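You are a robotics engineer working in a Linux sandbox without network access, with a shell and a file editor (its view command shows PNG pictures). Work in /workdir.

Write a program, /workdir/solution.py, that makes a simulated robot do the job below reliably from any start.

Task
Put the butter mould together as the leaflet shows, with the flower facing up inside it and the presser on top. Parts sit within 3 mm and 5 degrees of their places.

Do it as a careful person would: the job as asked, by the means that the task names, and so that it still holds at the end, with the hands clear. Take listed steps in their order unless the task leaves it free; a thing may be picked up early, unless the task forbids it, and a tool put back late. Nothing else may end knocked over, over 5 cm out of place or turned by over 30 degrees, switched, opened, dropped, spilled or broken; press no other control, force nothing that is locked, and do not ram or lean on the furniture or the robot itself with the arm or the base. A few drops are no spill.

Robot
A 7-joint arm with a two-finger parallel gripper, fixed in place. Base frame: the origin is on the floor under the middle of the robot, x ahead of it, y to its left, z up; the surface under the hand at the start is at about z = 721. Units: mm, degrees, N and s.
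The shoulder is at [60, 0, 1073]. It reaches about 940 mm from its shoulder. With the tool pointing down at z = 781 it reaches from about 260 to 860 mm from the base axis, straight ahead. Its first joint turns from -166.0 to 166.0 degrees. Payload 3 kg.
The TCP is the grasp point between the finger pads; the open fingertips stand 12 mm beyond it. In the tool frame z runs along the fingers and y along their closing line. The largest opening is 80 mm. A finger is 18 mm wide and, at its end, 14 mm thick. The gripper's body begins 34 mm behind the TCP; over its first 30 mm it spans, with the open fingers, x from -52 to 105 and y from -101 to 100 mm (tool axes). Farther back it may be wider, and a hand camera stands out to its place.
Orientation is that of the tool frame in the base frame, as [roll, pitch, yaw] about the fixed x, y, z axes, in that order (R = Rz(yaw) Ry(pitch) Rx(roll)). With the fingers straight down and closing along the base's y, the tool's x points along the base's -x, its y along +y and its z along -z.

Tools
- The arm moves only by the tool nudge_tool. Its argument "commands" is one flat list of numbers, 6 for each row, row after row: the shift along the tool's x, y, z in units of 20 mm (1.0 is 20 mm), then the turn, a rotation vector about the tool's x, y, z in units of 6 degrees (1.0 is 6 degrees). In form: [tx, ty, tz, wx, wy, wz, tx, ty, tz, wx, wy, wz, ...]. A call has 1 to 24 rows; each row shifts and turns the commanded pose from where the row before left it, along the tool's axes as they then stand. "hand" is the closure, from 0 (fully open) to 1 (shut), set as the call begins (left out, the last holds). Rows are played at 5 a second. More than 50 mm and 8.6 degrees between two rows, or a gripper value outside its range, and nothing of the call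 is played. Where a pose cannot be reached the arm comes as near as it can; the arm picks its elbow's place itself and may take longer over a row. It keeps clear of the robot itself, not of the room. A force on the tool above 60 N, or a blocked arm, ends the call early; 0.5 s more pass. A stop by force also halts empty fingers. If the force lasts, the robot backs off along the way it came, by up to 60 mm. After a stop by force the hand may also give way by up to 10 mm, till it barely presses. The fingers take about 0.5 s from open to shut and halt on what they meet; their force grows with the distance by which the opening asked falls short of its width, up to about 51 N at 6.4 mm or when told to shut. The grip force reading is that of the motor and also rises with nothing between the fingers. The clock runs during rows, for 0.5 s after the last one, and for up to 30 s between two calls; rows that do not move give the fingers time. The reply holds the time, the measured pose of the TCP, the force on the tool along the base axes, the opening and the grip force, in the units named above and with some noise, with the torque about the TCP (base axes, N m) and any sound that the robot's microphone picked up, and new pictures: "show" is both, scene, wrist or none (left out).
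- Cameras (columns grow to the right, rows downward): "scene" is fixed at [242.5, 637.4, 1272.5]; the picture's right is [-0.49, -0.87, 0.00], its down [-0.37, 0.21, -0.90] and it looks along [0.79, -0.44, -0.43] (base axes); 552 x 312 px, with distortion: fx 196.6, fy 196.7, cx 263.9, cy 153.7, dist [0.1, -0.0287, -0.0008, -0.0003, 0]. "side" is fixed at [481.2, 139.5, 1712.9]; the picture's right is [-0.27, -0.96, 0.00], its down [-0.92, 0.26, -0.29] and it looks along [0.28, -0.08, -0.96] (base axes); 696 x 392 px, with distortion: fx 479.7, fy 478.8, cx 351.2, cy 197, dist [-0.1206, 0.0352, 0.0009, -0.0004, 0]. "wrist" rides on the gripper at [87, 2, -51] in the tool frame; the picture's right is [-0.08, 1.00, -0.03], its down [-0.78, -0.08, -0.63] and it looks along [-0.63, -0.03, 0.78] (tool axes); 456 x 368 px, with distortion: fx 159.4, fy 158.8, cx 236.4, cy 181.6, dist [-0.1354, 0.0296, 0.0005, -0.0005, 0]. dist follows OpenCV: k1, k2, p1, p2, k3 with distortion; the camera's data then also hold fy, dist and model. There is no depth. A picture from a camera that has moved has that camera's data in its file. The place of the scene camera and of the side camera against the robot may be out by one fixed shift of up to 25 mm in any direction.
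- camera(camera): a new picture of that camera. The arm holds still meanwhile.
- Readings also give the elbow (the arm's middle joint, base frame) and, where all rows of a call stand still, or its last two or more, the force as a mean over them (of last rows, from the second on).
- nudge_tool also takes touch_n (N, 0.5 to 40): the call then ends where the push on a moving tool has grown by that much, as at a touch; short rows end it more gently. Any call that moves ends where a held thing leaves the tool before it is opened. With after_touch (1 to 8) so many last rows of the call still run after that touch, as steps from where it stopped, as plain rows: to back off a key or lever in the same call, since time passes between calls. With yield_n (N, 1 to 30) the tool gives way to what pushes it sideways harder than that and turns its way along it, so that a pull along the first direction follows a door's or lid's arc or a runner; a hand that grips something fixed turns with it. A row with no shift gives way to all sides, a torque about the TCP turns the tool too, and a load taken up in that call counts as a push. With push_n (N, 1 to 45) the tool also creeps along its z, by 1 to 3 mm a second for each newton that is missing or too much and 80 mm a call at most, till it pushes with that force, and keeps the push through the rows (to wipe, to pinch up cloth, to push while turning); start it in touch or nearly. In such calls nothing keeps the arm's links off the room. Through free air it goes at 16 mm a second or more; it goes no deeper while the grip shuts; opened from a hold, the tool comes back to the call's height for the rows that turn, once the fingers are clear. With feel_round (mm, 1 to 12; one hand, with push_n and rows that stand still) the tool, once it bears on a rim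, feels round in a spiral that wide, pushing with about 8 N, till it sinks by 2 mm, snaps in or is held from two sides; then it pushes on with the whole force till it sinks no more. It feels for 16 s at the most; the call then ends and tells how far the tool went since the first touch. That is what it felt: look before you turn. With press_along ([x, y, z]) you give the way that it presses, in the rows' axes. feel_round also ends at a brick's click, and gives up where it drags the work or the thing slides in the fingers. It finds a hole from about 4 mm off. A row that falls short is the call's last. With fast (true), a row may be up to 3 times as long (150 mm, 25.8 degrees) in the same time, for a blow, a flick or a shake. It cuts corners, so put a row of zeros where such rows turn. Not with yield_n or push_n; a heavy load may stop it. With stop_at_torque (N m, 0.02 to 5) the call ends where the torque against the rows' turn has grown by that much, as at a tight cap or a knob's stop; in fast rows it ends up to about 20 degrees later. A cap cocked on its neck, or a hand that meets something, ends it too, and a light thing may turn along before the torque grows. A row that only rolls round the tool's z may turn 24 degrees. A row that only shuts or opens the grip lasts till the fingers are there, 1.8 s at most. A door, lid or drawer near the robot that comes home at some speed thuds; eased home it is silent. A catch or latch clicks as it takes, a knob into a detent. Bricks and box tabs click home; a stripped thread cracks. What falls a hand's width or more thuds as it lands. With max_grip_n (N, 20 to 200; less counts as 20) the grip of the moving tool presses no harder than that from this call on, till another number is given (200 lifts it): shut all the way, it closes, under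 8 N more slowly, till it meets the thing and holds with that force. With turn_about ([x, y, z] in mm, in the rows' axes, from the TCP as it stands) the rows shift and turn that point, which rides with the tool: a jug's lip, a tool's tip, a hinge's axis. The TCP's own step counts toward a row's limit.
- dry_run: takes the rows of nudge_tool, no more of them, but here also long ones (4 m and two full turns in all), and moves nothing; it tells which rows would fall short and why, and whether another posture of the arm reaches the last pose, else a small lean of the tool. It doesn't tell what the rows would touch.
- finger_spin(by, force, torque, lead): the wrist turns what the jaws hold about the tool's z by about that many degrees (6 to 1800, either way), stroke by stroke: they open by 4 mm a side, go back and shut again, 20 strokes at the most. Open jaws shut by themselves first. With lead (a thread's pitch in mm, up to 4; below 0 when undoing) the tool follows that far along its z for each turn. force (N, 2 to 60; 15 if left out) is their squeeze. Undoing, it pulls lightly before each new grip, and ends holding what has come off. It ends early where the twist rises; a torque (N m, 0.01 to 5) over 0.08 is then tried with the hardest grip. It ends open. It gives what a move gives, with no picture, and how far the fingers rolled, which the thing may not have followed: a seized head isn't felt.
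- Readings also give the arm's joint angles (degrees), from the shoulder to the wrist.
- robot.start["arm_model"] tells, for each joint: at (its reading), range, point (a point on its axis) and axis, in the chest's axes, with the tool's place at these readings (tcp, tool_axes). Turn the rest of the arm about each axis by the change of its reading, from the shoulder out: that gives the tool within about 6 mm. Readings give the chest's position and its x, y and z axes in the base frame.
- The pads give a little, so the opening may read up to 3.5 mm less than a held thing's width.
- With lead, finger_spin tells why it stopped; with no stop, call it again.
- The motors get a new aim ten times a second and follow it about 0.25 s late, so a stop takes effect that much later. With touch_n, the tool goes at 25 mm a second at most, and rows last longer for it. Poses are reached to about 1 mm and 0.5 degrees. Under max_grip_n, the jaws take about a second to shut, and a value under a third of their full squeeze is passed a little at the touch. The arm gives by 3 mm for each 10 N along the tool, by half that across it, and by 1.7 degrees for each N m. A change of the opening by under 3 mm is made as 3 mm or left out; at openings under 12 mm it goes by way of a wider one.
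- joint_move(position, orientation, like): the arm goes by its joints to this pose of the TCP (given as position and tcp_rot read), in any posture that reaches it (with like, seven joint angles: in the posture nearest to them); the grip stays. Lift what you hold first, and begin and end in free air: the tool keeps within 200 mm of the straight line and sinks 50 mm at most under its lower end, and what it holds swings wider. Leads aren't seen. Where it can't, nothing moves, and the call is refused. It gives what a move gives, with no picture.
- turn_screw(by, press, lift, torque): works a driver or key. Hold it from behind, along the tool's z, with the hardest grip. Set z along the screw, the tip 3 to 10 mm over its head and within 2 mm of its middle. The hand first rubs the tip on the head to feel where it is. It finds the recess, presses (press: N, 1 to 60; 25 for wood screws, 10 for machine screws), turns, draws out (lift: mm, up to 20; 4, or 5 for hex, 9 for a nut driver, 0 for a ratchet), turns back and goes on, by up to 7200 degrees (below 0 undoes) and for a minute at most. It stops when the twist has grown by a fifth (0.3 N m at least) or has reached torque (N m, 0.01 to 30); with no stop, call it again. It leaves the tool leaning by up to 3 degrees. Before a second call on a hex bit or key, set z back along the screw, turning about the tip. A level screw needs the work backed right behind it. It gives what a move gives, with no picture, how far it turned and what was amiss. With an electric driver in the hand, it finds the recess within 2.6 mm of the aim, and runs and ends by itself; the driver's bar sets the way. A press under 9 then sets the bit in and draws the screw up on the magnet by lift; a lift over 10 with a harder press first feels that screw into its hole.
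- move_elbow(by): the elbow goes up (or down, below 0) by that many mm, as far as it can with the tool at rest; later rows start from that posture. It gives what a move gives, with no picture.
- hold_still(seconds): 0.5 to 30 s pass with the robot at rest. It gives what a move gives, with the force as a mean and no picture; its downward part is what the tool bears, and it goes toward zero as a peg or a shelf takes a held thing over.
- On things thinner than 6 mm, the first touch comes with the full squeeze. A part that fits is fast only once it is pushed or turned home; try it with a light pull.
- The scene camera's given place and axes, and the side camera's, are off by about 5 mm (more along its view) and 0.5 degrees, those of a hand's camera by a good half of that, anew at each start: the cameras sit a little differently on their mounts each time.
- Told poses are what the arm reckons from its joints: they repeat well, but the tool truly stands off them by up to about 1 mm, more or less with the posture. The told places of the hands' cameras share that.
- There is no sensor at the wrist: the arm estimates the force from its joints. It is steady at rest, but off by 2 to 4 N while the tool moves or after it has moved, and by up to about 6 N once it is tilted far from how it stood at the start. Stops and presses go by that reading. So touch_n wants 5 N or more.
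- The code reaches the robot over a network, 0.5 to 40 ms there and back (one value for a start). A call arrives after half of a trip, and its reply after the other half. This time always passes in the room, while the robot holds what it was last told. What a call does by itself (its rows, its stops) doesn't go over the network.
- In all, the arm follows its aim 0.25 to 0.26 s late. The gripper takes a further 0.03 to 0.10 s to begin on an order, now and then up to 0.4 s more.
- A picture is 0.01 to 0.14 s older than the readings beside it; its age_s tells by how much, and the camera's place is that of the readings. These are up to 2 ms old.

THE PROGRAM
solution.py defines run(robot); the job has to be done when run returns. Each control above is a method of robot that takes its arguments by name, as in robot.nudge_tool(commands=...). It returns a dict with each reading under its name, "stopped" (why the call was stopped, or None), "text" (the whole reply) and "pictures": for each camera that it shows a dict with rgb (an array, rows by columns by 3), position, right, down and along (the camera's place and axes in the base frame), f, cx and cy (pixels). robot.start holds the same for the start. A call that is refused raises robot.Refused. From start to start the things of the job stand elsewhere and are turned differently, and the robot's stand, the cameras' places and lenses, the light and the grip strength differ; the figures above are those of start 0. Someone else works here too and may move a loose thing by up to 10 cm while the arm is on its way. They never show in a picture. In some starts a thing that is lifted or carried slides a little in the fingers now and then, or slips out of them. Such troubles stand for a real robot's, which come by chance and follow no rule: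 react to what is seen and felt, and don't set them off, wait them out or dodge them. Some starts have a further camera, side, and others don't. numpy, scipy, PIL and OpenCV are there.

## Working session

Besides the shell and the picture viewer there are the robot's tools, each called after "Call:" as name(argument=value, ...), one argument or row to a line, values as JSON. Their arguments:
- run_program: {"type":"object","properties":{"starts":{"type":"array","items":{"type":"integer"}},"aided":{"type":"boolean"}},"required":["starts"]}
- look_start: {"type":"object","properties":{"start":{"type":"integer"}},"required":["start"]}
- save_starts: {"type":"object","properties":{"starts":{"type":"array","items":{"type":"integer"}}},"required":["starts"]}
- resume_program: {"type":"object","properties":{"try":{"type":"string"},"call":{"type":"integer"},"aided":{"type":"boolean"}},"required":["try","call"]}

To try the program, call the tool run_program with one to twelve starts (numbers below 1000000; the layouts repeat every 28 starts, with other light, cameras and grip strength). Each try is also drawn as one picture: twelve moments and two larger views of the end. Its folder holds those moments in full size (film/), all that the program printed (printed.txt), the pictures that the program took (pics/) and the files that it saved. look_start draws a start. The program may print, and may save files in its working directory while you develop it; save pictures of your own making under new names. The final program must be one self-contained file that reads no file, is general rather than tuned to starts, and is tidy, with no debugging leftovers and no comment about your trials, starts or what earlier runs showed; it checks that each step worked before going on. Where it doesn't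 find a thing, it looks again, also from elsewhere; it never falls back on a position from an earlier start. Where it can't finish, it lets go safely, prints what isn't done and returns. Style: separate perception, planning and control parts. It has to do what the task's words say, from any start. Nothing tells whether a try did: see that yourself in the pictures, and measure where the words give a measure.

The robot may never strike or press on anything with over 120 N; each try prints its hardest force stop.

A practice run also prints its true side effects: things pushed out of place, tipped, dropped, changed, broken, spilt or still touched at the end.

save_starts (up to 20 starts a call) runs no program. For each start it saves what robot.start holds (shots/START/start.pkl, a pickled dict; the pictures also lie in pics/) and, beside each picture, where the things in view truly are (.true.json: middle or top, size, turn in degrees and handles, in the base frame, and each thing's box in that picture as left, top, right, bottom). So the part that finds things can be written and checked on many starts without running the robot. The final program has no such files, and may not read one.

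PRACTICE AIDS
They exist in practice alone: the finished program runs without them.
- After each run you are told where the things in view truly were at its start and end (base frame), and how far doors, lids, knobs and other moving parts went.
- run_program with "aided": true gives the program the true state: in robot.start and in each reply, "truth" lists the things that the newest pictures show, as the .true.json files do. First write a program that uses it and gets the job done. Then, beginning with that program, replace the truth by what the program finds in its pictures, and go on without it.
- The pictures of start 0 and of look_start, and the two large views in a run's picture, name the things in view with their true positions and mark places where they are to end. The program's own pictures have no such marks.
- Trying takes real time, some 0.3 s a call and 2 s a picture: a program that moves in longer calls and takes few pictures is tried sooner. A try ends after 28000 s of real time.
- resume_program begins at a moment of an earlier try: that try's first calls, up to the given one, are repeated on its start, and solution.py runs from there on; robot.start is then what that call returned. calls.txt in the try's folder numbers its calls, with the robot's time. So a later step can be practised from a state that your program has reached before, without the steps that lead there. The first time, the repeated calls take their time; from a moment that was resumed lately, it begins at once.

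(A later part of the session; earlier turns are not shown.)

```bash
cd /workdir && cat src/20_view.py && cat dev/tools.py && cat dev/lib0.py && cat tr.py && cat dev/sheet.py
```

```text
# ======================================================================================
# Perception
# ======================================================================================

def tool_pose(reply):
    pose = shift(*reply["position"])
    pose[:3, :3] = Rotation.from_euler("xyz", reply["tcp_rot"], degrees=True).as_matrix()
    return pose


def camera_pose(picture):
    pose = shift(*picture["position"])
    axes = np.column_stack([picture["right"], picture["down"], picture["along"]])
    pose[:3, :3] = Rotation.from_matrix(axes).as_matrix()
    return pose


def sample(image, pixels):
    """The image's values between its pixels."""
    flat = np.asarray(pixels, np.float32).reshape(-1, 2)
    rows = np.resize(flat, (len(flat) // 1024 + 1, 1024, 2))
    values = cv2.remap(image, rows, None, cv2.INTER_LINEAR, borderMode=cv2.BORDER_REPLICATE)
    return values.reshape((-1,) + image.shape[2:])[:len(flat)].reshape(pixels.shape[:-1] + image.shape[2:])


class Lens:
    """The wrist camera: its optics, its told place on the tool, and how far it truly sits from that."""

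    def __init__(self, reply):
        picture = reply["pictures"]["wrist"]
        self.focal = np.array([picture["f"], picture.get("fy", picture["f"])])
        self.centre = np.array([picture["cx"], picture["cy"]])
        self.distortion = np.asarray(picture.get("dist", np.zeros(5)), float)
        self.extent = np.array(picture["rgb"].shape[1::-1])
        self.told = inverse(tool_pose(reply)) @ camera_pose(picture)
        self.error = np.eye(4)
        pixels = np.stack(np.meshgrid(*map(np.arange, self.extent)), -1)
        flat = (pixels - self.centre) / self.focal
        for _ in range(40):
            flat = np.clip(flat + 0.5 * (pixels - self._distort(flat)) / self.focal, -3, 3)
        self.rays = np.dstack([flat, np.ones(flat.shape[:2])])
        solved = np.linalg.norm(pixels - self._distort(flat), axis=-1) < 0.5
        self.widest = min(np.linalg.norm(flat[solved], axis=-1).max(), 1.7)

    @property
    def mount(self):
        return self.told @ self.error

    def _distort(self, flat):
        k1, k2, p1, p2, k3 = self.distortion
        x, y = flat[..., 0], flat[..., 1]
        r = x * x + y * y
        gain = 1 + r * (k1 + r * (k2 + r * k3))
        bent = np.stack([x * gain + 2 * p1 * x * y + p2 * (r + 2 * x * x),
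                         y * gain + 2 * p2 * x * y + p1 * (r + 2 * y * y)], -1)
        return bent * self.focal + self.centre

    def project(self, points):
        """The pixels of points in the camera's frame, and which of them are in the picture."""
        flat = np.clip(points[..., :2] / np.maximum(points[..., 2:], 1.0), -3, 3)
        pixels = self._distort(flat)
        inside = ((pixels > 2) & (pixels < self.extent - 3)).all(-1)
        return pixels, inside & (points[..., 2] > 10) & ((flat ** 2).sum(-1) < self.widest ** 2)


class View:
    """A wrist picture, with where the hand was."""

    def __init__(self, reply, lens):
        picture = reply["pictures"]["wrist"]
        self.lens, self.tool, self.told = lens, tool_pose(reply), camera_pose(picture)
        self.rgb = cv2.GaussianBlur(np.asarray(picture["rgb"], np.float32), (0, 0), 0.5)
        self.hand = finger_solids(reply["finger_gap"]) + [PALM]

    @property
    def camera(self):
        return self.told @ self.lens.error

    @property
    def eye(self):
        return self.camera[:3, 3]

    def project(self, points):
        return self.lens.project(apply(inverse(self.camera), points))

    def hidden(self, points, bodies):
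        """Which of the points lie behind the hand or behind one of the bodies."""
        hidden = np.zeros(len(points), bool)
        eye, rays = self.eye, unit(points - self.eye)
        to_tool = inverse(self.tool)
        for solid in self.hand:
            hidden |= solid.hides(apply(to_tool, eye), apply(to_tool, points))
        for body in bodies:
            pose = body.pose_in(self)
            way = pose[:3, 3] - eye
            near = np.flatnonzero(~hidden & (way @ way - (rays @ way) ** 2 < body.half @ body.half))
            if len(near):
                local = apply(inverse(pose), np.vstack([eye, points[near]])) / body.size
                for solid in body.shape.solids:
                    hidden[near] |= solid.hides(local[0], local[1:])
        return hidden


class Outline:
    """The edges of a body that a view should show, and where the view does show them."""

    def __init__(self, view, body, bodies):
        self.view, self.body = view, body
        shape, pose = body.shape, body.pose_in(view)
        to_eye = unit(apply(inverse(pose), view.eye) - shape.points * body.size)
        a, b = (to_eye * shape.normals_a).sum(1), (to_eye * shape.normals_b).sum(1)
        sharp = (shape.normals_a * shape.normals_b).sum(1) < 0.75
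        rim = a * b < 0
        index = np.flatnonzero(rim | (sharp & (a > 0)))
        proud = apply(pose, shape.points[index] * body.size + 0.1 * (shape.normals_a + shape.normals_b)[index])
        shown = view.project(proud)[1]
        shown[shown] = ~view.hidden(proud[shown], [body] + [o for o in bodies if o is not body])
        index = index[shown]
        self.points, self.rim = shape.points[index], rim[index]
        pixels = self.pixels()
        along = view.project(apply(pose, (self.points + shape.tangents[index]) * body.size))[0] - pixels
        self.normals = unit(along) @ np.array([[0.0, 1.0], [-1.0, 0.0]])
        self.worth = np.minimum(np.linalg.norm(along, axis=1), 1.5) * np.where(self.rim, 1.0, 0.5)
        self.worth *= self._distinctness(pixels, along)
        self.found, self.contrast = pixels, np.zeros(len(pixels))

    def _distinctness(self, pixels, along):
        """Less than 1 where another edge runs so close beside that the two blur into one."""
        if not len(pixels):
            return 1.0
        way = pixels[None] - pixels[:, None]
        across = np.abs(np.einsum("ijk,ik->ij", way, self.normals))
        level = np.abs(np.einsum("ijk,ik->ij", way, unit(along))) < 1.3 * np.linalg.norm(along, axis=1)[:, None]
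        beside = level & (across < 2.6) & (np.abs(self.normals @ self.normals.T) > 0.9)
        return 1 / (1 + (np.where(beside, across, 0).max(1) / np.where(self.rim, 1.0, 0.4)) ** 2)

    def pixels(self):
        return self.view.project(apply(self.body.pose_in(self.view), self.points * self.body.size))[0]

    def measure(self, reach):
        """Looks across each edge, so many pixels far, for the likeliest step in colour."""
        pixels, offsets = self.pixels(), steps(reach + 1.5, 0.5)
        line = pixels[:, None] + offsets[:, None] * self.normals[:, None]
        along = self.normals[:, None, ::-1] * (1, -1)
        colours = sum(sample(self.view.rgb, line + k * along) for k in (-1, 0, 1)) / 3
        slope = np.linalg.norm(colours[:, 3:] - colours[:, :-3], axis=-1) / 1.5
        offsets = (offsets[3:] + offsets[:-3]) / 2
        contrast = slope / (np.linalg.norm(colours[:, 3:] + colours[:, :-3], axis=-1) / 2 + 40)
        peak = (slope[:, 1:-1] >= slope[:, :-2]) & (slope[:, 1:-1] > slope[:, 2:])
        merit = peak * np.minimum(contrast[:, 1:-1], 0.3) * np.exp(-(offsets[1:-1] / reach) ** 2)
        row, best = np.arange(len(pixels)), merit.argmax(1) + 1
        before, here, after = slope[row, best - 1], slope[row, best], slope[row, best + 1]
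        fine = np.clip(0.5 * (after - before) / (2 * here - before - after + 1e-6), -0.5, 0.5)
        self.found = pixels + (offsets[best] + 0.5 * fine)[:, None] * self.normals
        self.contrast = contrast[row, best] * peak[row, best - 1]

    def misses(self):
        return ((self.found - self.pixels()) * self.normals).sum(1)

    def slopes(self):
        """The edge points in the base frame, and by how many pixels each moves across its edge per mm."""
        points = apply(self.body.pose_in(self.view), self.points * self.body.size)
        moved = self.view.project(points[:, None] + 0.01 * np.eye(3))[0] - self.view.project(points)[0][:, None]
        return points, np.einsum("ijk,ik->ij", moved, self.normals) / 0.01


def effect(frame, points, slopes):
    """How the edge points move in the picture with each shift along, and turn about, a frame's axes."""
    slopes = slopes @ frame[:3, :3]
    return np.hstack([slopes, np.radians(np.cross(apply(inverse(frame), points), slopes))])


def trust(outline, misses, reach):
    """The weight of each measured edge point."""
    return outline.worth * np.clip(outline.contrast / 0.12, 0, 1) ** 2 / (1 + (misses / (0.3 * reach)) ** 2) ** 2


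def fit(views, group, bodies, freedom, reaches=(4, 3, 2, 1.5, 1.5), pivot=np.eye(4)):
    """Moves a group of bodies as one until its edges lie on those in the views.

    freedom says how far the first body may be off: three shifts and three turns, in its frame moved by pivot.
    """
    total, outlines, stale = np.zeros(6), [], True
    prior = np.diag(1 / np.square(freedom))
    for reach in reaches:
        if stale:
            outlines, drawn = [Outline(v, b, bodies) for v in views for b in group], total.copy()
            outlines = [o for o in outlines if len(o.points)]
        for outline in outlines:
            outline.measure(reach)
        for _ in range(2):
            normal, pull = prior.copy(), -prior @ total
            for outline in outlines:
                rows, misses = effect(group[0].pose_in(outline.view) @ pivot, *outline.slopes()), outline.misses()
                weighted = rows.T * trust(outline, misses, reach)
                normal, pull = normal + weighted @ rows, pull + weighted @ misses
            step = np.linalg.solve(normal, pull)
            frame = group[0].pose @ pivot
            for body in group:
                body.pose = frame @ twist(step) @ inverse(frame) @ body.pose
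            total += step
        stale = np.abs(total - drawn).max() > 1


def calibrate(views, bodies, reaches=(6, 4, 3, 2, 1.5, 1.5)):
    """Fits the camera's true mount, the kit's size, the table's height and the upright bodies' places together."""
    lens, count = views[0].lens, len(bodies)
    freedom = np.r_[[3, 3, 3, 0.4, 0.4, 0.4], 0.05, 20, [20, 20, 10] * count, [0.3, 0.3, 0.3, 0.04, 0.04, 0.04] * len(views)]
    prior, total = np.diag(1 / np.square(freedom)), np.zeros(len(freedom))
    for reach in reaches:
        outlines = [(i, j, Outline(v, b, bodies)) for i, v in enumerate(views) for j, b in enumerate(bodies)]
        outlines = [entry for entry in outlines if len(entry[2].points)]
        for _, _, outline in outlines:
            outline.measure(reach)
        for _ in range(2):
            normal, pull = prior.copy(), -prior @ total
            for i, j, outline in outlines:
                (points, slopes), misses = outline.slopes(), outline.misses()
                growth = ((points - bodies[j].middle + bodies[j].half[2] * Z) * slopes).sum(1)
                rows = np.column_stack([-effect(views[i].camera, points, slopes), growth, slopes[:, 2],
                                        effect(bodies[j].pose, points, slopes)[:, (0, 1, 5)],
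                                        -effect(views[i].tool, points, slopes)])
                own = np.r_[0:8, 8 + 3 * j + np.arange(3), 8 + 3 * count + 6 * i + np.arange(6)]
                weighted = rows.T * trust(outline, misses, reach)
                normal[np.ix_(own, own)] += weighted @ rows
                pull[own] += weighted @ misses
            step = np.linalg.solve(normal, pull)
            total += step
            lens.error = lens.error @ twist(step[:6])
            for body, (x, y, yaw) in zip(bodies, step[8:8 + 3 * count].reshape(-1, 3)):
                body.pose = raised(body.pose @ shift(x, y) @ turn(yaw * Z), step[7] + step[6] * body.half[2])
                body.size *= 1 + step[6]
            for view, six in zip(views, step[8 + 3 * count:].reshape(-1, 6)):
                view.told = view.tool @ twist(six) @ inverse(view.tool) @ view.told
    return total


def agreement(views, body, bodies):
    """The share of a body's edges that the views show where they should be; None if too few are in sight."""
    seen = due = 0.0
    for view in views:
        outline = Outline(view, body, bodies)
        if len(outline.points):
            outline.measure(2)
            worth = outline.worth * np.where(outline.rim, 1.0, 0.5)
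            seen += worth @ ((np.abs(outline.misses()) < 1.2) & (outline.contrast > 0.045))
            due += worth.sum()
    return seen / due if due > 6 else None

import sys,glob,pickle,types,os,json
import numpy as np,cv2
sys.path.insert(0,'/workdir/dev');sys.path.insert(0,'/workdir')
from sheet import sheet
np.set_printoptions(precision=2,suppress=True,linewidth=200)
def source(): return ''.join(open(f).read() for f in sorted(glob.glob('/workdir/src/*.py')))
open('/workdir/dev/S.py.%d'%os.getpid(),'w').write(source());os.replace('/workdir/dev/S.py.%d'%os.getpid(),'/workdir/dev/S.py')
sys.dont_write_bytecode=True
import S
from S import *
NAMES={'mould board':('board',0),'mould side':('side',0),'mould end':('end',90),'mould yoke':('yoke',90),'flower plate':('plate',0),'butter presser':('presser',0),'long drying stand':('long stand',0),'short drying stand':('short stand',90)}
def from_truth(tr):
    b=[t for t in tr if t['name']=='mould board'][0];s=b['size'][0]/230;z=b['foot_top_z'][0]
    out=[]
    for t in tr:
        if t['name'] in NAMES and 'stand' not in t['name']:
            k,a=NAMES[t['name']]
            out.append(Body(k,shift(*t['centre'][:2],z+SHAPES[k].high[2]*s+(6*s if k in('side','end') else 0))@turn((t['yaw']+a)*Z),s))
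    for k,n in(('side','long stand'),('end','short stand')):
        p=[o for o in out if o.kind==k]
        if len(p)==2:
            T=p[0].pose.copy();T[:3,3]=(p[0].middle+p[1].middle)/2;T[2,3]=z+9*s;out.append(Body(n,T,s))
    return out
def load(n): return pickle.load(open(glob.glob(f'/workdir/runs/{n:03d}_*/log.pkl')[0],'rb'))
def overlay(v,bodies,k=2,show=None,found=False):
    im=cv2.resize(np.clip(v.rgb,0,255).astype(np.uint8),None,fx=k,fy=k,interpolation=cv2.INTER_CUBIC)
    for b in (show or bodies):
        o=Outline(v,b,bodies)
        if not len(o.points): continue
        o.measure(2);ok=(np.abs(o.misses())<1.2)&(o.contrast>0.045)
        for p,g in zip(o.pixels(),ok):
            cv2.circle(im,tuple(int(round(x*16)) for x in (p+.5)*k-.5),12,(0,255,255) if g else (255,0,255),-1,cv2.LINE_AA,4)
    return im
import numpy as np, pickle, time
from scipy.spatial.transform import Rotation as Rot
np.set_printoptions(precision=2,suppress=True,linewidth=200)
def pose_of(r):
    T=np.eye(4);T[:3,:3]=Rot.from_euler('xyz',r['tcp_rot'],degrees=True).as_matrix();T[:3,3]=r['position'];return T
def Rz(a): return Rot.from_euler('z',a,degrees=True).as_matrix()
def Ry(a): return Rot.from_euler('y',a,degrees=True).as_matrix()
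def Rx(a): return Rot.from_euler('x',a,degrees=True).as_matrix()
DOWN=np.diag([-1.,1,-1])
def mk(R,p):
    T=np.eye(4);T[:3,:3]=R;T[:3,3]=p;return T
def tool(p,head,lean=0): return mk(Rz(head)@Ry(-lean)@DOWN,p)
LOG=[]
class Arm:
    def __init__(s,robot):
        s.r=robot;s.last=robot.start;s.T=pose_of(s.last)
        w=robot.start['pictures'].get('wrist') or robot.camera(camera='wrist')['pictures']['wrist']
        C=mk(np.c_[w['right'],w['down'],w['along']],w['position'])
        s.X=np.linalg.inv(s.T)@C
    def rows(s,A,B,step=45,turn=8):
        rv=Rot.from_matrix(A[:3,:3].T@B[:3,:3]).as_rotvec(degrees=True)
        d=B[:3,3]-A[:3,3]
        n=max(1,int(np.ceil(max(np.linalg.norm(d)/step,np.linalg.norm(rv)/turn))))
        out=[];R=A[:3,:3]
        for i in range(n):
            out.append(list(R.T@d/n/20)+list(rv/n/6))
            R=R@Rot.from_rotvec(rv/n,degrees=True).as_matrix()
        return out
    def call(s,rows,tag='',**k):
        r=s.r.nudge_tool(commands=[float(x) for q in rows for x in q],**k)
        s.last=r;s.T=pose_of(r);r['tag']=tag;LOG.append(r)
        return r
    def go(s,B,step=45,turn=8,tag='',still=0,**k):
        rows=s.rows(s.T,B,step,turn)+[[0]*6]*still
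        while len(rows)>24:
            s.call(rows[:24],**{a:b for a,b in k.items() if a!='show'});rows=rows[24:]
        r=s.call(rows,tag,**k)
        e=np.linalg.inv(B)@s.T
        print(tag,'t',r['time'],'err',s.T[:3,3]-B[:3,3],Rot.from_matrix(e[:3,:3]).as_rotvec(degrees=True),'F',r['ft_force'],'gap',r['finger_gap'],r['stopped'],r['joint angles'])
        return r
    def view(s,target,head,elev,dist):
        z=Rz(head)@np.array([np.cos(np.radians(elev)),0,-np.sin(np.radians(elev))])
        x=Rz(head)@np.array([0,1.,0]);y=np.cross(z,x)
        C=mk(np.c_[x,y,z]@Rx(-12),np.array(target)-dist*z)
        return C@np.linalg.inv(s.X)
def save(): pickle.dump([dict(r) for r in LOG],open('log.pkl','wb'))
import json,glob,pickle,os
import numpy as np
def truth(s):
    out=[]
    for f in sorted(glob.glob(f'shots/{s}/pics/*.true.json')):
        for t in json.load(open(f))['things']:
            if not any(o['name']==t['name'] and o.get('centre')==t.get('centre') for o in out): out.append(t)
    return sorted(out,key=lambda t:t['name'])
def start(s): return pickle.load(open(f'shots/{s}/start.pkl','rb'))
if __name__=='__main__':
    for s in range(40):
        d=start(s)
        print(s,d['position'],d['tcp_rot'],{k:(v['rgb'].shape[:2],v['f']) for k,v in d['pictures'].items()})
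        for t in truth(s): print('    ',t['name'][-7:],t['centre'],t['size'],t['yaw'],t['tilt'],int(np.hypot(*t['centre'][:2])))
import cv2,numpy as np,pickle,sys
def sheet(ims,cols,path,sc=1.0,labels=None):
    out=[]
    for i,im in enumerate(ims):
        im=cv2.resize(np.ascontiguousarray(im[...,::-1]),None,fx=sc,fy=sc,interpolation=cv2.INTER_CUBIC if sc>1 else cv2.INTER_AREA)
        if labels: cv2.putText(im,str(labels[i]),(4,16),0,0.55,(0,255,255),1,cv2.LINE_AA)
        out.append(im)
    H=max(o.shape[0] for o in out);W=max(o.shape[1] for o in out)
    out=[np.pad(o,((0,H-o.shape[0]),(0,W-o.shape[1]),(0,0))) for o in out]
    while len(out)%cols: out.append(np.zeros_like(out[0]))
    cv2.imwrite(path,np.vstack([np.hstack(out[i:i+cols]) for i in range(0,len(out),cols)]))
```

```bash
cd /workdir && cat solution.py && cat dev/dims2.py && ls runs/005_start23 && ls shots/0 shots/0/pics
```

```text
import numpy as np, pickle, time
from scipy.spatial.transform import Rotation as Rot
np.set_printoptions(precision=2,suppress=True,linewidth=200)
def pose_of(r):
    T=np.eye(4);T[:3,:3]=Rot.from_euler('xyz',r['tcp_rot'],degrees=True).as_matrix();T[:3,3]=r['position'];return T
def Rz(a): return Rot.from_euler('z',a,degrees=True).as_matrix()
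def Ry(a): return Rot.from_euler('y',a,degrees=True).as_matrix()
def Rx(a): return Rot.from_euler('x',a,degrees=True).as_matrix()
DOWN=np.diag([-1.,1,-1])
def mk(R,p):
    T=np.eye(4);T[:3,:3]=R;T[:3,3]=p;return T
def tool(p,head,lean=0): return mk(Rz(head)@Ry(-lean)@DOWN,p)
LOG=[]
class Arm:
    def __init__(s,robot):
        s.r=robot;s.last=robot.start;s.T=pose_of(s.last)
        w=robot.start['pictures'].get('wrist') or robot.camera(camera='wrist')['pictures']['wrist']
        C=mk(np.c_[w['right'],w['down'],w['along']],w['position'])
        s.X=np.linalg.inv(s.T)@C
    def rows(s,A,B,step=45,turn=8):
        rv=Rot.from_matrix(A[:3,:3].T@B[:3,:3]).as_rotvec(degrees=True)
        d=B[:3,3]-A[:3,3]
        n=max(1,int(np.ceil(max(np.linalg.norm(d)/step,np.linalg.norm(rv)/turn))))
        out=[];R=A[:3,:3]
        for i in range(n):
            out.append(list(R.T@d/n/20)+list(rv/n/6))
            R=R@Rot.from_rotvec(rv/n,degrees=True).as_matrix()
        return out
    def call(s,rows,tag='',**k):
        r=s.r.nudge_tool(commands=[float(x) for q in rows for x in q],**k)
        s.last=r;s.T=pose_of(r);r['tag']=tag;LOG.append(r)
        return r
    def go(s,B,step=45,turn=8,tag='',still=0,**k):
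        rows=s.rows(s.T,B,step,turn)+[[0]*6]*still
        while len(rows)>24:
            s.call(rows[:24],**{a:b for a,b in k.items() if a!='show'});rows=rows[24:]
        r=s.call(rows,tag,**k)
        e=np.linalg.inv(B)@s.T
        print(tag,'t',r['time'],'err',s.T[:3,3]-B[:3,3],Rot.from_matrix(e[:3,:3]).as_rotvec(degrees=True),'F',r['ft_force'],'gap',r['finger_gap'],r['stopped'],r['joint angles'])
        return r
    def view(s,target,head,elev,dist):
        z=Rz(head)@np.array([np.cos(np.radians(elev)),0,-np.sin(np.radians(elev))])
        x=Rz(head)@np.array([0,1.,0]);y=np.cross(z,x)
        C=mk(np.c_[x,y,z]@Rx(-12),np.array(target)-dist*z)
        return C@np.linalg.inv(s.X)
def save(): pickle.dump([dict(r) for r in LOG],open('log.pkl','wb'))
def run(robot):
    a=Arm(robot);LOG.append(robot.start)
    tr=robot.start['truth']
    def g(n,i=0,tr=tr): return [t for t in tr if t['name']==n][i]
    def near(h,ref=10): return (h-ref+90)%180-90+ref
    C=[a.T.copy()]
    def go(B,tag='',still=0,step=45,**k):
        r=a.call(a.rows(C[0],B,step)+[[0]*6]*still,tag,**k);C[0]=B.copy();return r
    def err(B): return np.r_[a.T[:3,3]-B[:3,3],Rot.from_matrix(a.T[:3,:3]@B[:3,:3].T).as_rotvec(degrees=True)]
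    try:
        b=g('mould board');z0=b['foot_top_z'][0]
        for p,h in [([600,200,z0+170],20),([700,100,z0+150],80),([520,300,z0+150],-30)]:
            B=tool(p,h);go(B);print('arrive',err(B))
            go(B,still=2);print(' still',err(B))
            for i in range(5):
                e=err(B);N=C[0].copy();N[:3,3]-=e[:3];N[:3,:3]=Rot.from_rotvec(-e[3:],degrees=True).as_matrix()@N[:3,:3]
                go(N);print('  fix',err(B),'cmd',err(N))
            for dz,st,k in [(3,1.5,{}),(3,1.5,{}),(10,2,{}),(10,2,dict(touch_n=6)),(3,1,dict(touch_n=6)),(15,5,{})]:
                N=C[0].copy();N[2,3]-=dz;B[2,3]-=dz;r=go(N,step=st,**k);print('  down',dz,k,err(B),r['ft_force'],r['time'])
        B=tool([520,250,z0+150],10);go(B,hand=1)
        B=tool([470,230,z0+30],10);go(B,step=20);print(err(B))
        B=tool([470,230,z0+5],10);r=go(B,step=1.5,touch_n=6);print(r['text'])
        r=a.call([[0]*6]*3);print(r['text'])
        r=a.call([[0,0,-.25,0,0,0]]*2);print(r['position'],r['ft_force'])
        r=a.call([[0,0,.25,0,0,0]]*5,touch_n=6);print(r['position'],r['ft_force'],r['stopped'])
        r=a.call([[0,0,-.25,0,0,0]]*2);print(r['position'],r['ft_force'])
        a.go(tool([520,250,z0+220],10),hand=0)
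        def look(tag,target,head,elev,dist,show='wrist'):
            B=a.view(target,head,elev,dist)
            return a.go(B,tag=tag,show=show,still=2)
        t=g('butter presser',0,tr);h0=near(t['yaw']+90)
        for h,e,d in [(h0,75,190),(h0,35,190),(h0+45,45,190),(h0+90,40,190),(h0-45,45,190)]: look('presser',t['centre'],h,e,d)
        t=g('flower plate',0,tr);h0=near(t['yaw']+90,30)
        for h,e,d in [(h0,65,170),(h0,45,180),(h0-45,50,170),(h0-90,60,170)]: look('plate',t['centre'],h,e,d)
        r=look('ov',[800,350,800],20,50,330)
        t=dict(centre=[898,468,845],yaw=-81);h0=near(t['yaw']+90)
        for y,z in [(-130,-50),(-20,-50),(100,-50),(-100,40)]:
            look('leaf',np.array(t['centre'])+Rz(h0)@[-30+z*.5,y,z],h0,35,160)
        a.go(tool([520,250,z0+300],10))
        print({k:v['position'] for k,v in robot.start['pictures'].items()})
        for R in [Rz(30)@Ry(-85)@DOWN,Rz(30)@Ry(-85)@DOWN@Rz(-90),Rz(30)@Ry(-85)@DOWN@Rz(-179)]:
            a.go(mk(R,[640,330,1400]),tag='hand');LOG.append(robot.camera(camera='side'));LOG[-1].update(position=a.last['position'],tcp_rot=a.last['tcp_rot'])
    finally:
        save()
from tools import *
from faces import faces
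def rect(v,T,x0,x1,y0,y1,s,k=6,g=5):
    Xx,Yy=np.meshgrid(np.arange(x0,x1,1/k),np.arange(y1,y0,-1/k))
    uv=v.project(apply(T,np.stack([Xx,Yy,0*Xx],-1)*s))[0].astype(np.float32)
    im=np.clip(cv2.remap(v.rgb,uv,None,cv2.INTER_CUBIC)*1.0,0,255).astype(np.uint8)
    for x in range(int(np.ceil(x0/g))*g,int(x1),g):
        for y in range(int(np.ceil(y0/g))*g,int(y1),g):
            cv2.drawMarker(im,(int((x-x0)*k),int((y1-y)*k)),(0,255,255) if x%50 and y else (255,0,0),cv2.MARKER_CROSS,5)
    return im
if __name__=='__main__':
    V,bodies=pickle.load(open('/workdir/dev/cal23.pkl','rb'));lens=V[0].lens
    for b in bodies: b.shape=SHAPES[b.kind]
    bodies[1].pose[0,3]=555.8
    calibrate(V,bodies,(3,2,1.5));s=bodies[0].size;print(s,lens.error[:3,3],bodies[0].middle[2]-bodies[0].half[2])
    A=load(4)
    VY=[View(A[i],lens) for i in (64,65,66,67,68,49,50,52,70,71)]
    y=Body('yoke',shift(345,92,740.3)@turn(53*Z),s);y2=bodies[3]
    fit(VY,[y],[],[3,3,1,.2,.2,3],(8,6,4,3,2,1.5));print(agreement(VY,y,[]))
    A0=load(3);l0=Lens(A0[0]);V0=[View(r,l0) for r in A0[1:] if r.get('tag')!='leaf'];b0=from_truth(A0[0]['truth'])
    calibrate(V0,b0);print(b0[0].size,l0.error[:3,3],turn_of(l0.error),b0[0].middle[2]-b0[0].half[2])
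    ims=[rect(V[i],bodies[1].pose@shift(z=33*s),40,95,-12,12,s,12) for i in(11,12)]+[rect(V[11],bodies[4].pose@turn(180*Z)@shift(z=33*s),40,95,-12,12,s,12)]
    def face(v,b,*a,**k):
        sg=np.sign(apply(inverse(b.pose),v.eye)[1]);return rect(v,b.pose@shift(y=sg*b.half[1])@turn(90*X),*a,b.size,**k)
    for v,b in((VY[3],y),(V0[19],b0[3]),(VY[5],y2)):
        v.rgb=v.rgb*2.2;ims.append(face(v,b,-55,55,-25,25));v.rgb=v.rgb/2.2
    ims.append(face(V0[12],b0[1],-95,15,-15,38));ims.append(face(V0[12],b0[1],-15,95,-15,38))
    ims.append(rect(V[14],bodies[8].pose@turn(90*X),-55,55,-45,45,s))
    sheet(ims,3,'/workdir/v/a.png')
    for B_,s in((bodies+[y],.9937),(b0,.9395)):
        for b in B_: b.size=s
    faces([(V,bodies,bodies,False),(VY,[y],[y],False),(V0,b0,b0,False)],2.5)
calls.txt
film
film.png
log.pkl
pics
printed.txt
solution.py
shots/0:
pics
start.pkl

shots/0/pics:
000_scene.json
000_scene.png
000_scene.true.json
000_side.json
000_side.png
000_side.true.json
000_wrist.json
000_wrist.png
000_wrist.true.json
```

View /workdir/start0/pics/000_side.png

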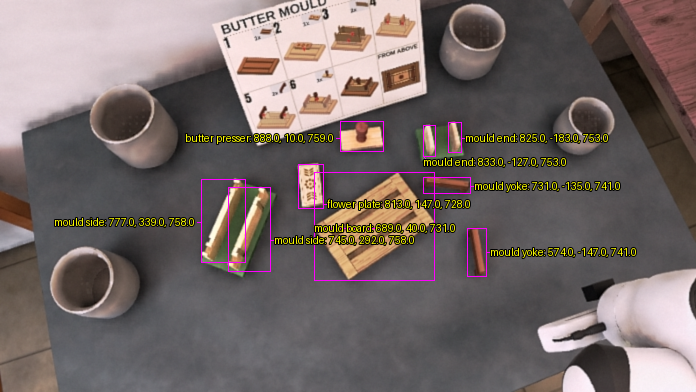

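View /workdir/runs/005_start23/film.png

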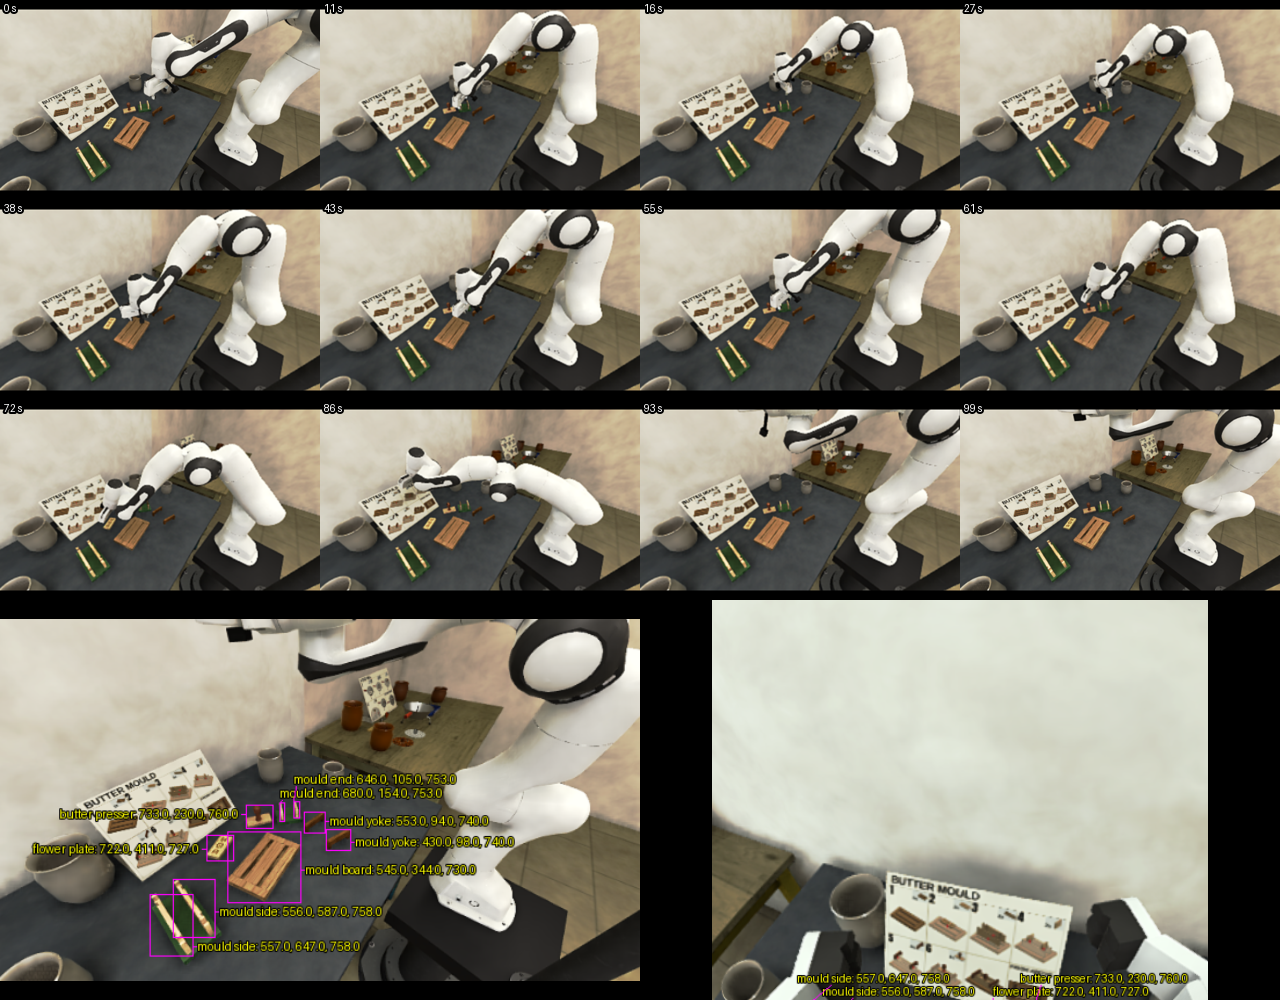

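```bash
cd /workdir && cat dev/faces.py && time python3 dev/dims2.py 2>&1 | tail -80; cat shots/0/pics/000_side.true.json | head -c 3000
```

```text
from tools import *
def key(kind,n,d):
    n=n.copy();n[0]=abs(n[0])
    if kind!='side': n[1]=abs(n[1])
    if kind=='presser' and min(n[0],n[1])>0.01: n=np.array([np.hypot(n[0],n[1]),9,n[2]])
    return (kind,)+tuple(float(x)+0.0 for x in n.round(2))+(round(float(d),1),)
def faces(sets,reach=2.5):
    """sets: list of (views,bodies,free6). Joint linear solve for face offsets."""
    idx={};sig=[]
    def col(k,s):
        if k not in idx: idx[k]=len(sig);sig.append(s)
        return idx[k]
    rows=[];ms=[];ws=[]
    for si,(V,bodies,use,free) in enumerate(sets):
      for i,v in enumerate(V):
        for j,b in enumerate(use):
            o=Outline(v,b,bodies)
            if not len(o.points): continue
            o.measure(reach);P,G=o.slopes();m=o.misses()
            sh=b.shape;ii=[np.argmin(((sh.points-p)**2).sum(1)) for p in o.points]
            T=b.pose_in(v)
            ec=-effect(v.camera,P,G);eb=effect(T,P,G);et=-effect(v.tool,P,G)
            pol=np.sign((sample(v.rgb,o.found+1.5*o.normals)-sample(v.rgb,o.found-1.5*o.normals)).sum(1))
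            w=o.worth*np.clip(o.contrast/.12,0,1)**2
            for q,k in enumerate(ii):
                a,c=sh.normals_a[k],sh.normals_b[k];D=np.linalg.pinv(np.array([a,c]));g=G[q]@T[:3,:3]@D*b.size
                r={}
                for n,gg in((a,g[0]),(c,g[1])):
                    d=n@sh.points[k];outer=np.abs(n).max()>.999 and abs(d-np.abs(n)@sh.high)<.01
                    cc=col(key(b.kind,n,d),(0.02 if (n[2]<-.9 or (b.kind=="board" and n[2]>.9)) else 1) if outer else 2);r[cc]=r.get(cc,0)+gg
                for u in range(6):
                    r[col(('cam',id(v.lens),u),3 if u<3 else .4)]=ec[q,u]
                    r[col(('v',si,i,u),.3 if u<3 else .04)]=et[q,u]
                    if u in(0,1,5) or free: r[col(('b',si,j,u),5)]=eb[q,u]
                r[col(('z',si),5)]=G[q,2];r[col(('bias',id(v.lens)),1)]=pol[q]
                rows.append(r);ms.append(m[q]);ws.append(w[q])
    import scipy.sparse as sp
    A=sp.csr_matrix(([x for r in rows for x in r.values()],([i for i,r in enumerate(rows) for _ in r],[c for r in rows for c in r])))
    ms=np.array(ms);ws=np.array(ws);x=np.zeros(len(sig))
    for c in(2,1.5,1,.7,.5,.5,.5):
        W=ws/(1+((ms-A@x)/c)**2)**2
        H=(A.T@sp.diags(W)@A).toarray()+np.diag(1/np.square(sig));x=np.linalg.solve(H,A.T@(W*ms))
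    sd=np.sqrt(np.diag(np.linalg.inv(H)))
    print('rms',np.sqrt((W*(ms-A@x)**2).sum()/W.sum()))
    for k in sorted(idx,key=str):
        if k[0] not in('v','b') and sd[idx[k]]<.6 and sig[idx[k]]>.05: print(k,'%.2f +- %.2f'%(x[idx[k]],sd[idx[k]]))
    return idx,x
if __name__=='__main__':
    V,bodies=pickle.load(open('/workdir/dev/cal23.pkl','rb'))
    for b in bodies: b.shape=SHAPES[b.kind];b.size=0.9937;b.pose[2,3]=719.3+b.half[2]+(6*b.size if b.kind in('side','end') else 0)
    bodies[1].pose[0,3]=555.8
    faces([(V,bodies,bodies,False)],3)
0.9871582167791574 [-0.76  2.28  3.67] 719.6308857671622
0.6418835070633054
0.9353996388583213 [ 0.68 -1.12  0.17] [-0.04 -0.36 -0.29] 720.1964640037316
rms 0.2047566297490384
('bias', 139792382832528) 0.05 +- 0.02
('bias', 139792383306768) 0.04 +- 0.01
('board', 0.0, 1.0, 0.0, -38.4) 0.13 +- 0.03
('board', 0.0, 1.0, 0.0, 23.9) -0.23 +- 0.03
('board', 0.0, 1.0, 0.0, 70.0) -0.55 +- 0.03
('board', 1.0, 0.0, 0.0, -91.4) 0.17 +- 0.07
('board', 1.0, 0.0, 0.0, 115.0) -0.72 +- 0.05
('cam', 139792382832528, 0) 0.11 +- 0.10
('cam', 139792382832528, 1) 0.01 +- 0.16
('cam', 139792382832528, 2) 0.01 +- 0.18
('cam', 139792382832528, 3) 0.05 +- 0.02
('cam', 139792382832528, 4) -0.02 +- 0.02
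('cam', 139792382832528, 5) -0.01 +- 0.02
('cam', 139792383306768, 0) -0.00 +- 0.11
('cam', 139792383306768, 1) 0.32 +- 0.18
('cam', 139792383306768, 2) -0.21 +- 0.19
('cam', 139792383306768, 3) 0.02 +- 0.02
('cam', 139792383306768, 4) -0.01 +- 0.02
('cam', 139792383306768, 5) 0.01 +- 0.02
('end', 0.0, 0.0, 1.0, 28.0) -0.58 +- 0.10
('end', 0.0, 1.0, 0.0, 5.0) -0.09 +- 0.04
('end', 0.71, 0.0, 0.71, 39.0) -0.28 +- 0.11
('end', 1.0, 0.0, 0.0, 29.0) 0.12 +- 0.07
('long stand', 0.0, 0.0, 1.0, 9.0) -0.51 +- 0.08
('long stand', 0.0, 1.0, 0.0, -37.0) 0.72 +- 0.09
('long stand', 0.0, 1.0, 0.0, 23.0) 0.38 +- 0.09
('long stand', 0.0, 1.0, 0.0, 50.0) 0.09 +- 0.07
('long stand', 1.0, 0.0, 0.0, -91.0) 0.22 +- 0.20
('long stand', 1.0, 0.0, 0.0, 100.0) -0.03 +- 0.09
('plate', 0.0, 0.0, 1.0, 8.0) -0.84 +- 0.08
('plate', 0.0, 1.0, 0.0, 24.0) -0.29 +- 0.04
('plate', 1.0, 0.0, 0.0, 49.0) -0.20 +- 0.05
('presser', 0.0, 0.0, 1.0, -28.3) 0.29 +- 0.11
('presser', 0.0, 0.0, 1.0, 41.0) -0.29 +- 0.17
('presser', 0.0, 1.0, 0.0, 24.0) -0.59 +- 0.06
('presser', 0.64, 9.0, -0.76, -0.8) 0.54 +- 0.15
('presser', 0.77, 9.0, 0.63, 32.1) -0.12 +- 0.09
('presser', 1.0, 0.0, 0.0, 49.0) -0.23 +- 0.06
('presser', 1.0, 9.0, 0.0, 13.6) 0.01 +- 0.05
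('presser', 1.0, 9.0, 0.0, 8.9) -0.09 +- 0.06
('short stand', 0.0, 0.0, 1.0, 9.0) -0.40 +- 0.09
('short stand', 0.0, 1.0, 0.0, -36.0) 0.46 +- 0.10
('short stand', 0.0, 1.0, 0.0, 24.0) 0.51 +- 0.11
('short stand', 0.0, 1.0, 0.0, 50.0) -0.06 +- 0.08
('short stand', 1.0, 0.0, 0.0, -30.0) 0.22 +- 0.20
('short stand', 1.0, 0.0, 0.0, 40.0) 0.06 +- 0.07
('side', 0.0, 0.0, 1.0, 21.0) -0.33 +- 0.14
('side', 0.0, 0.0, 1.0, 33.0) -0.23 +- 0.09
('side', 1.0, 0.0, 0.0, -61.0) 0.47 +- 0.09
('side', 1.0, 0.0, 0.0, -82.5) -0.02 +- 0.08
('side', 1.0, 0.0, 0.0, 49.5) 0.02 +- 0.10
('side', 1.0, 0.0, 0.0, 67.2) -0.02 +- 0.08
('side', 1.0, 0.0, 0.0, 90.0) -0.15 +- 0.07
('yoke', 0.0, 0.0, -1.0, 4.0) 0.39 +- 0.11
('yoke', 0.0, 0.0, 1.0, 21.0) -0.31 +- 0.09
('yoke', 0.0, 1.0, 0.0, 7.0) -0.45 +- 0.02
('yoke', 0.71, 0.0, -0.71, -14.4) 0.95 +- 0.18
('yoke', 0.71, 0.0, -0.71, 48.8) 0.26 +- 0.15
('yoke', 0.71, 0.0, 0.71, 47.4) -0.27 +- 0.09
('yoke', 1.0, 0.0, 0.0, -38.3) 0.70 +- 0.13
('yoke', 1.0, 0.0, 0.0, 51.0) 0.09 +- 0.06
('z', 0) -0.02 +- 0.22
('z', 1) 0.67 +- 0.26
('z', 2) 0.53 +- 0.24
{"time_s": 0.0, "things": [{"name": "mould board", "centre": [689.0, 40.0, 731.0], "size": [216.0, 132.0, 21.0], "yaw": -72.0, "tilt": 0, "foot_top_z": [721.0, 742.0], "box": [314, 172, 434, 280]}, {"name": "mould side", "centre": [745.0, 292.0, 758.0], "size": [169.0, 11.0, 62.0], "yaw": 145.0, "tilt": 0, "foot_top_z": [727.0, 789.0], "box": [228, 187, 270, 271]}, {"name": "mould end", "centre": [833.0, -127.0, 753.0], "size": [9.0, 54.0, 53.0], "yaw": 82.0, "tilt": 0, "foot_top_z": [727.0, 779.0], "box": [423, 125, 435, 156]}, {"name": "mould yoke", "centre": [574.0, -147.0, 741.0], "size": [13.0, 96.0, 39.0], "yaw": -100.0, "tilt": 0, "foot_top_z": [721.0, 760.0], "box": [467, 228, 486, 276]}, {"name": "mould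 side", "centre": [777.0, 339.0, 758.0], "size": [169.0, 11.0, 62.0], "yaw": -35.0, "tilt": 0, "foot_top_z": [727.0, 789.0], "box": [201, 179, 245, 262]}, {"name": "mould end", "centre": [825.0, -183.0, 753.0], "size": [9.0, 54.0, 53.0], "yaw": 82.0, "tilt": 0, "foot_top_z": [727.0, 779.0], "box": [448, 122, 461, 152]}, {"name": "mould yoke", "centre": [731.0, -135.0, 741.0], "size": [13.0, 96.0, 39.0], "yaw": 157.0, "tilt": 0, "foot_top_z": [721.0, 760.0], "box": [423, 177, 470, 193]}, {"name": "flower plate", "centre": [813.0, 147.0, 728.0], "size": [92.0, 45.0, 15.0], "yaw": 172.0, "tilt": 0, "foot_top_z": [721.0, 736.0], "box": [298, 164, 323, 208]}, {"name": "butter presser", "centre": [888.0, 10.0, 759.0], "size": [92.0, 45.0, 77.0], "yaw": 82.0, "tilt": 0, "foot_top_z": [721.0, 798.0], "box": [340, 121, 383, 151]}]}
real	0m20.631s
user	0m27.560s
sys	0m1.055s
```

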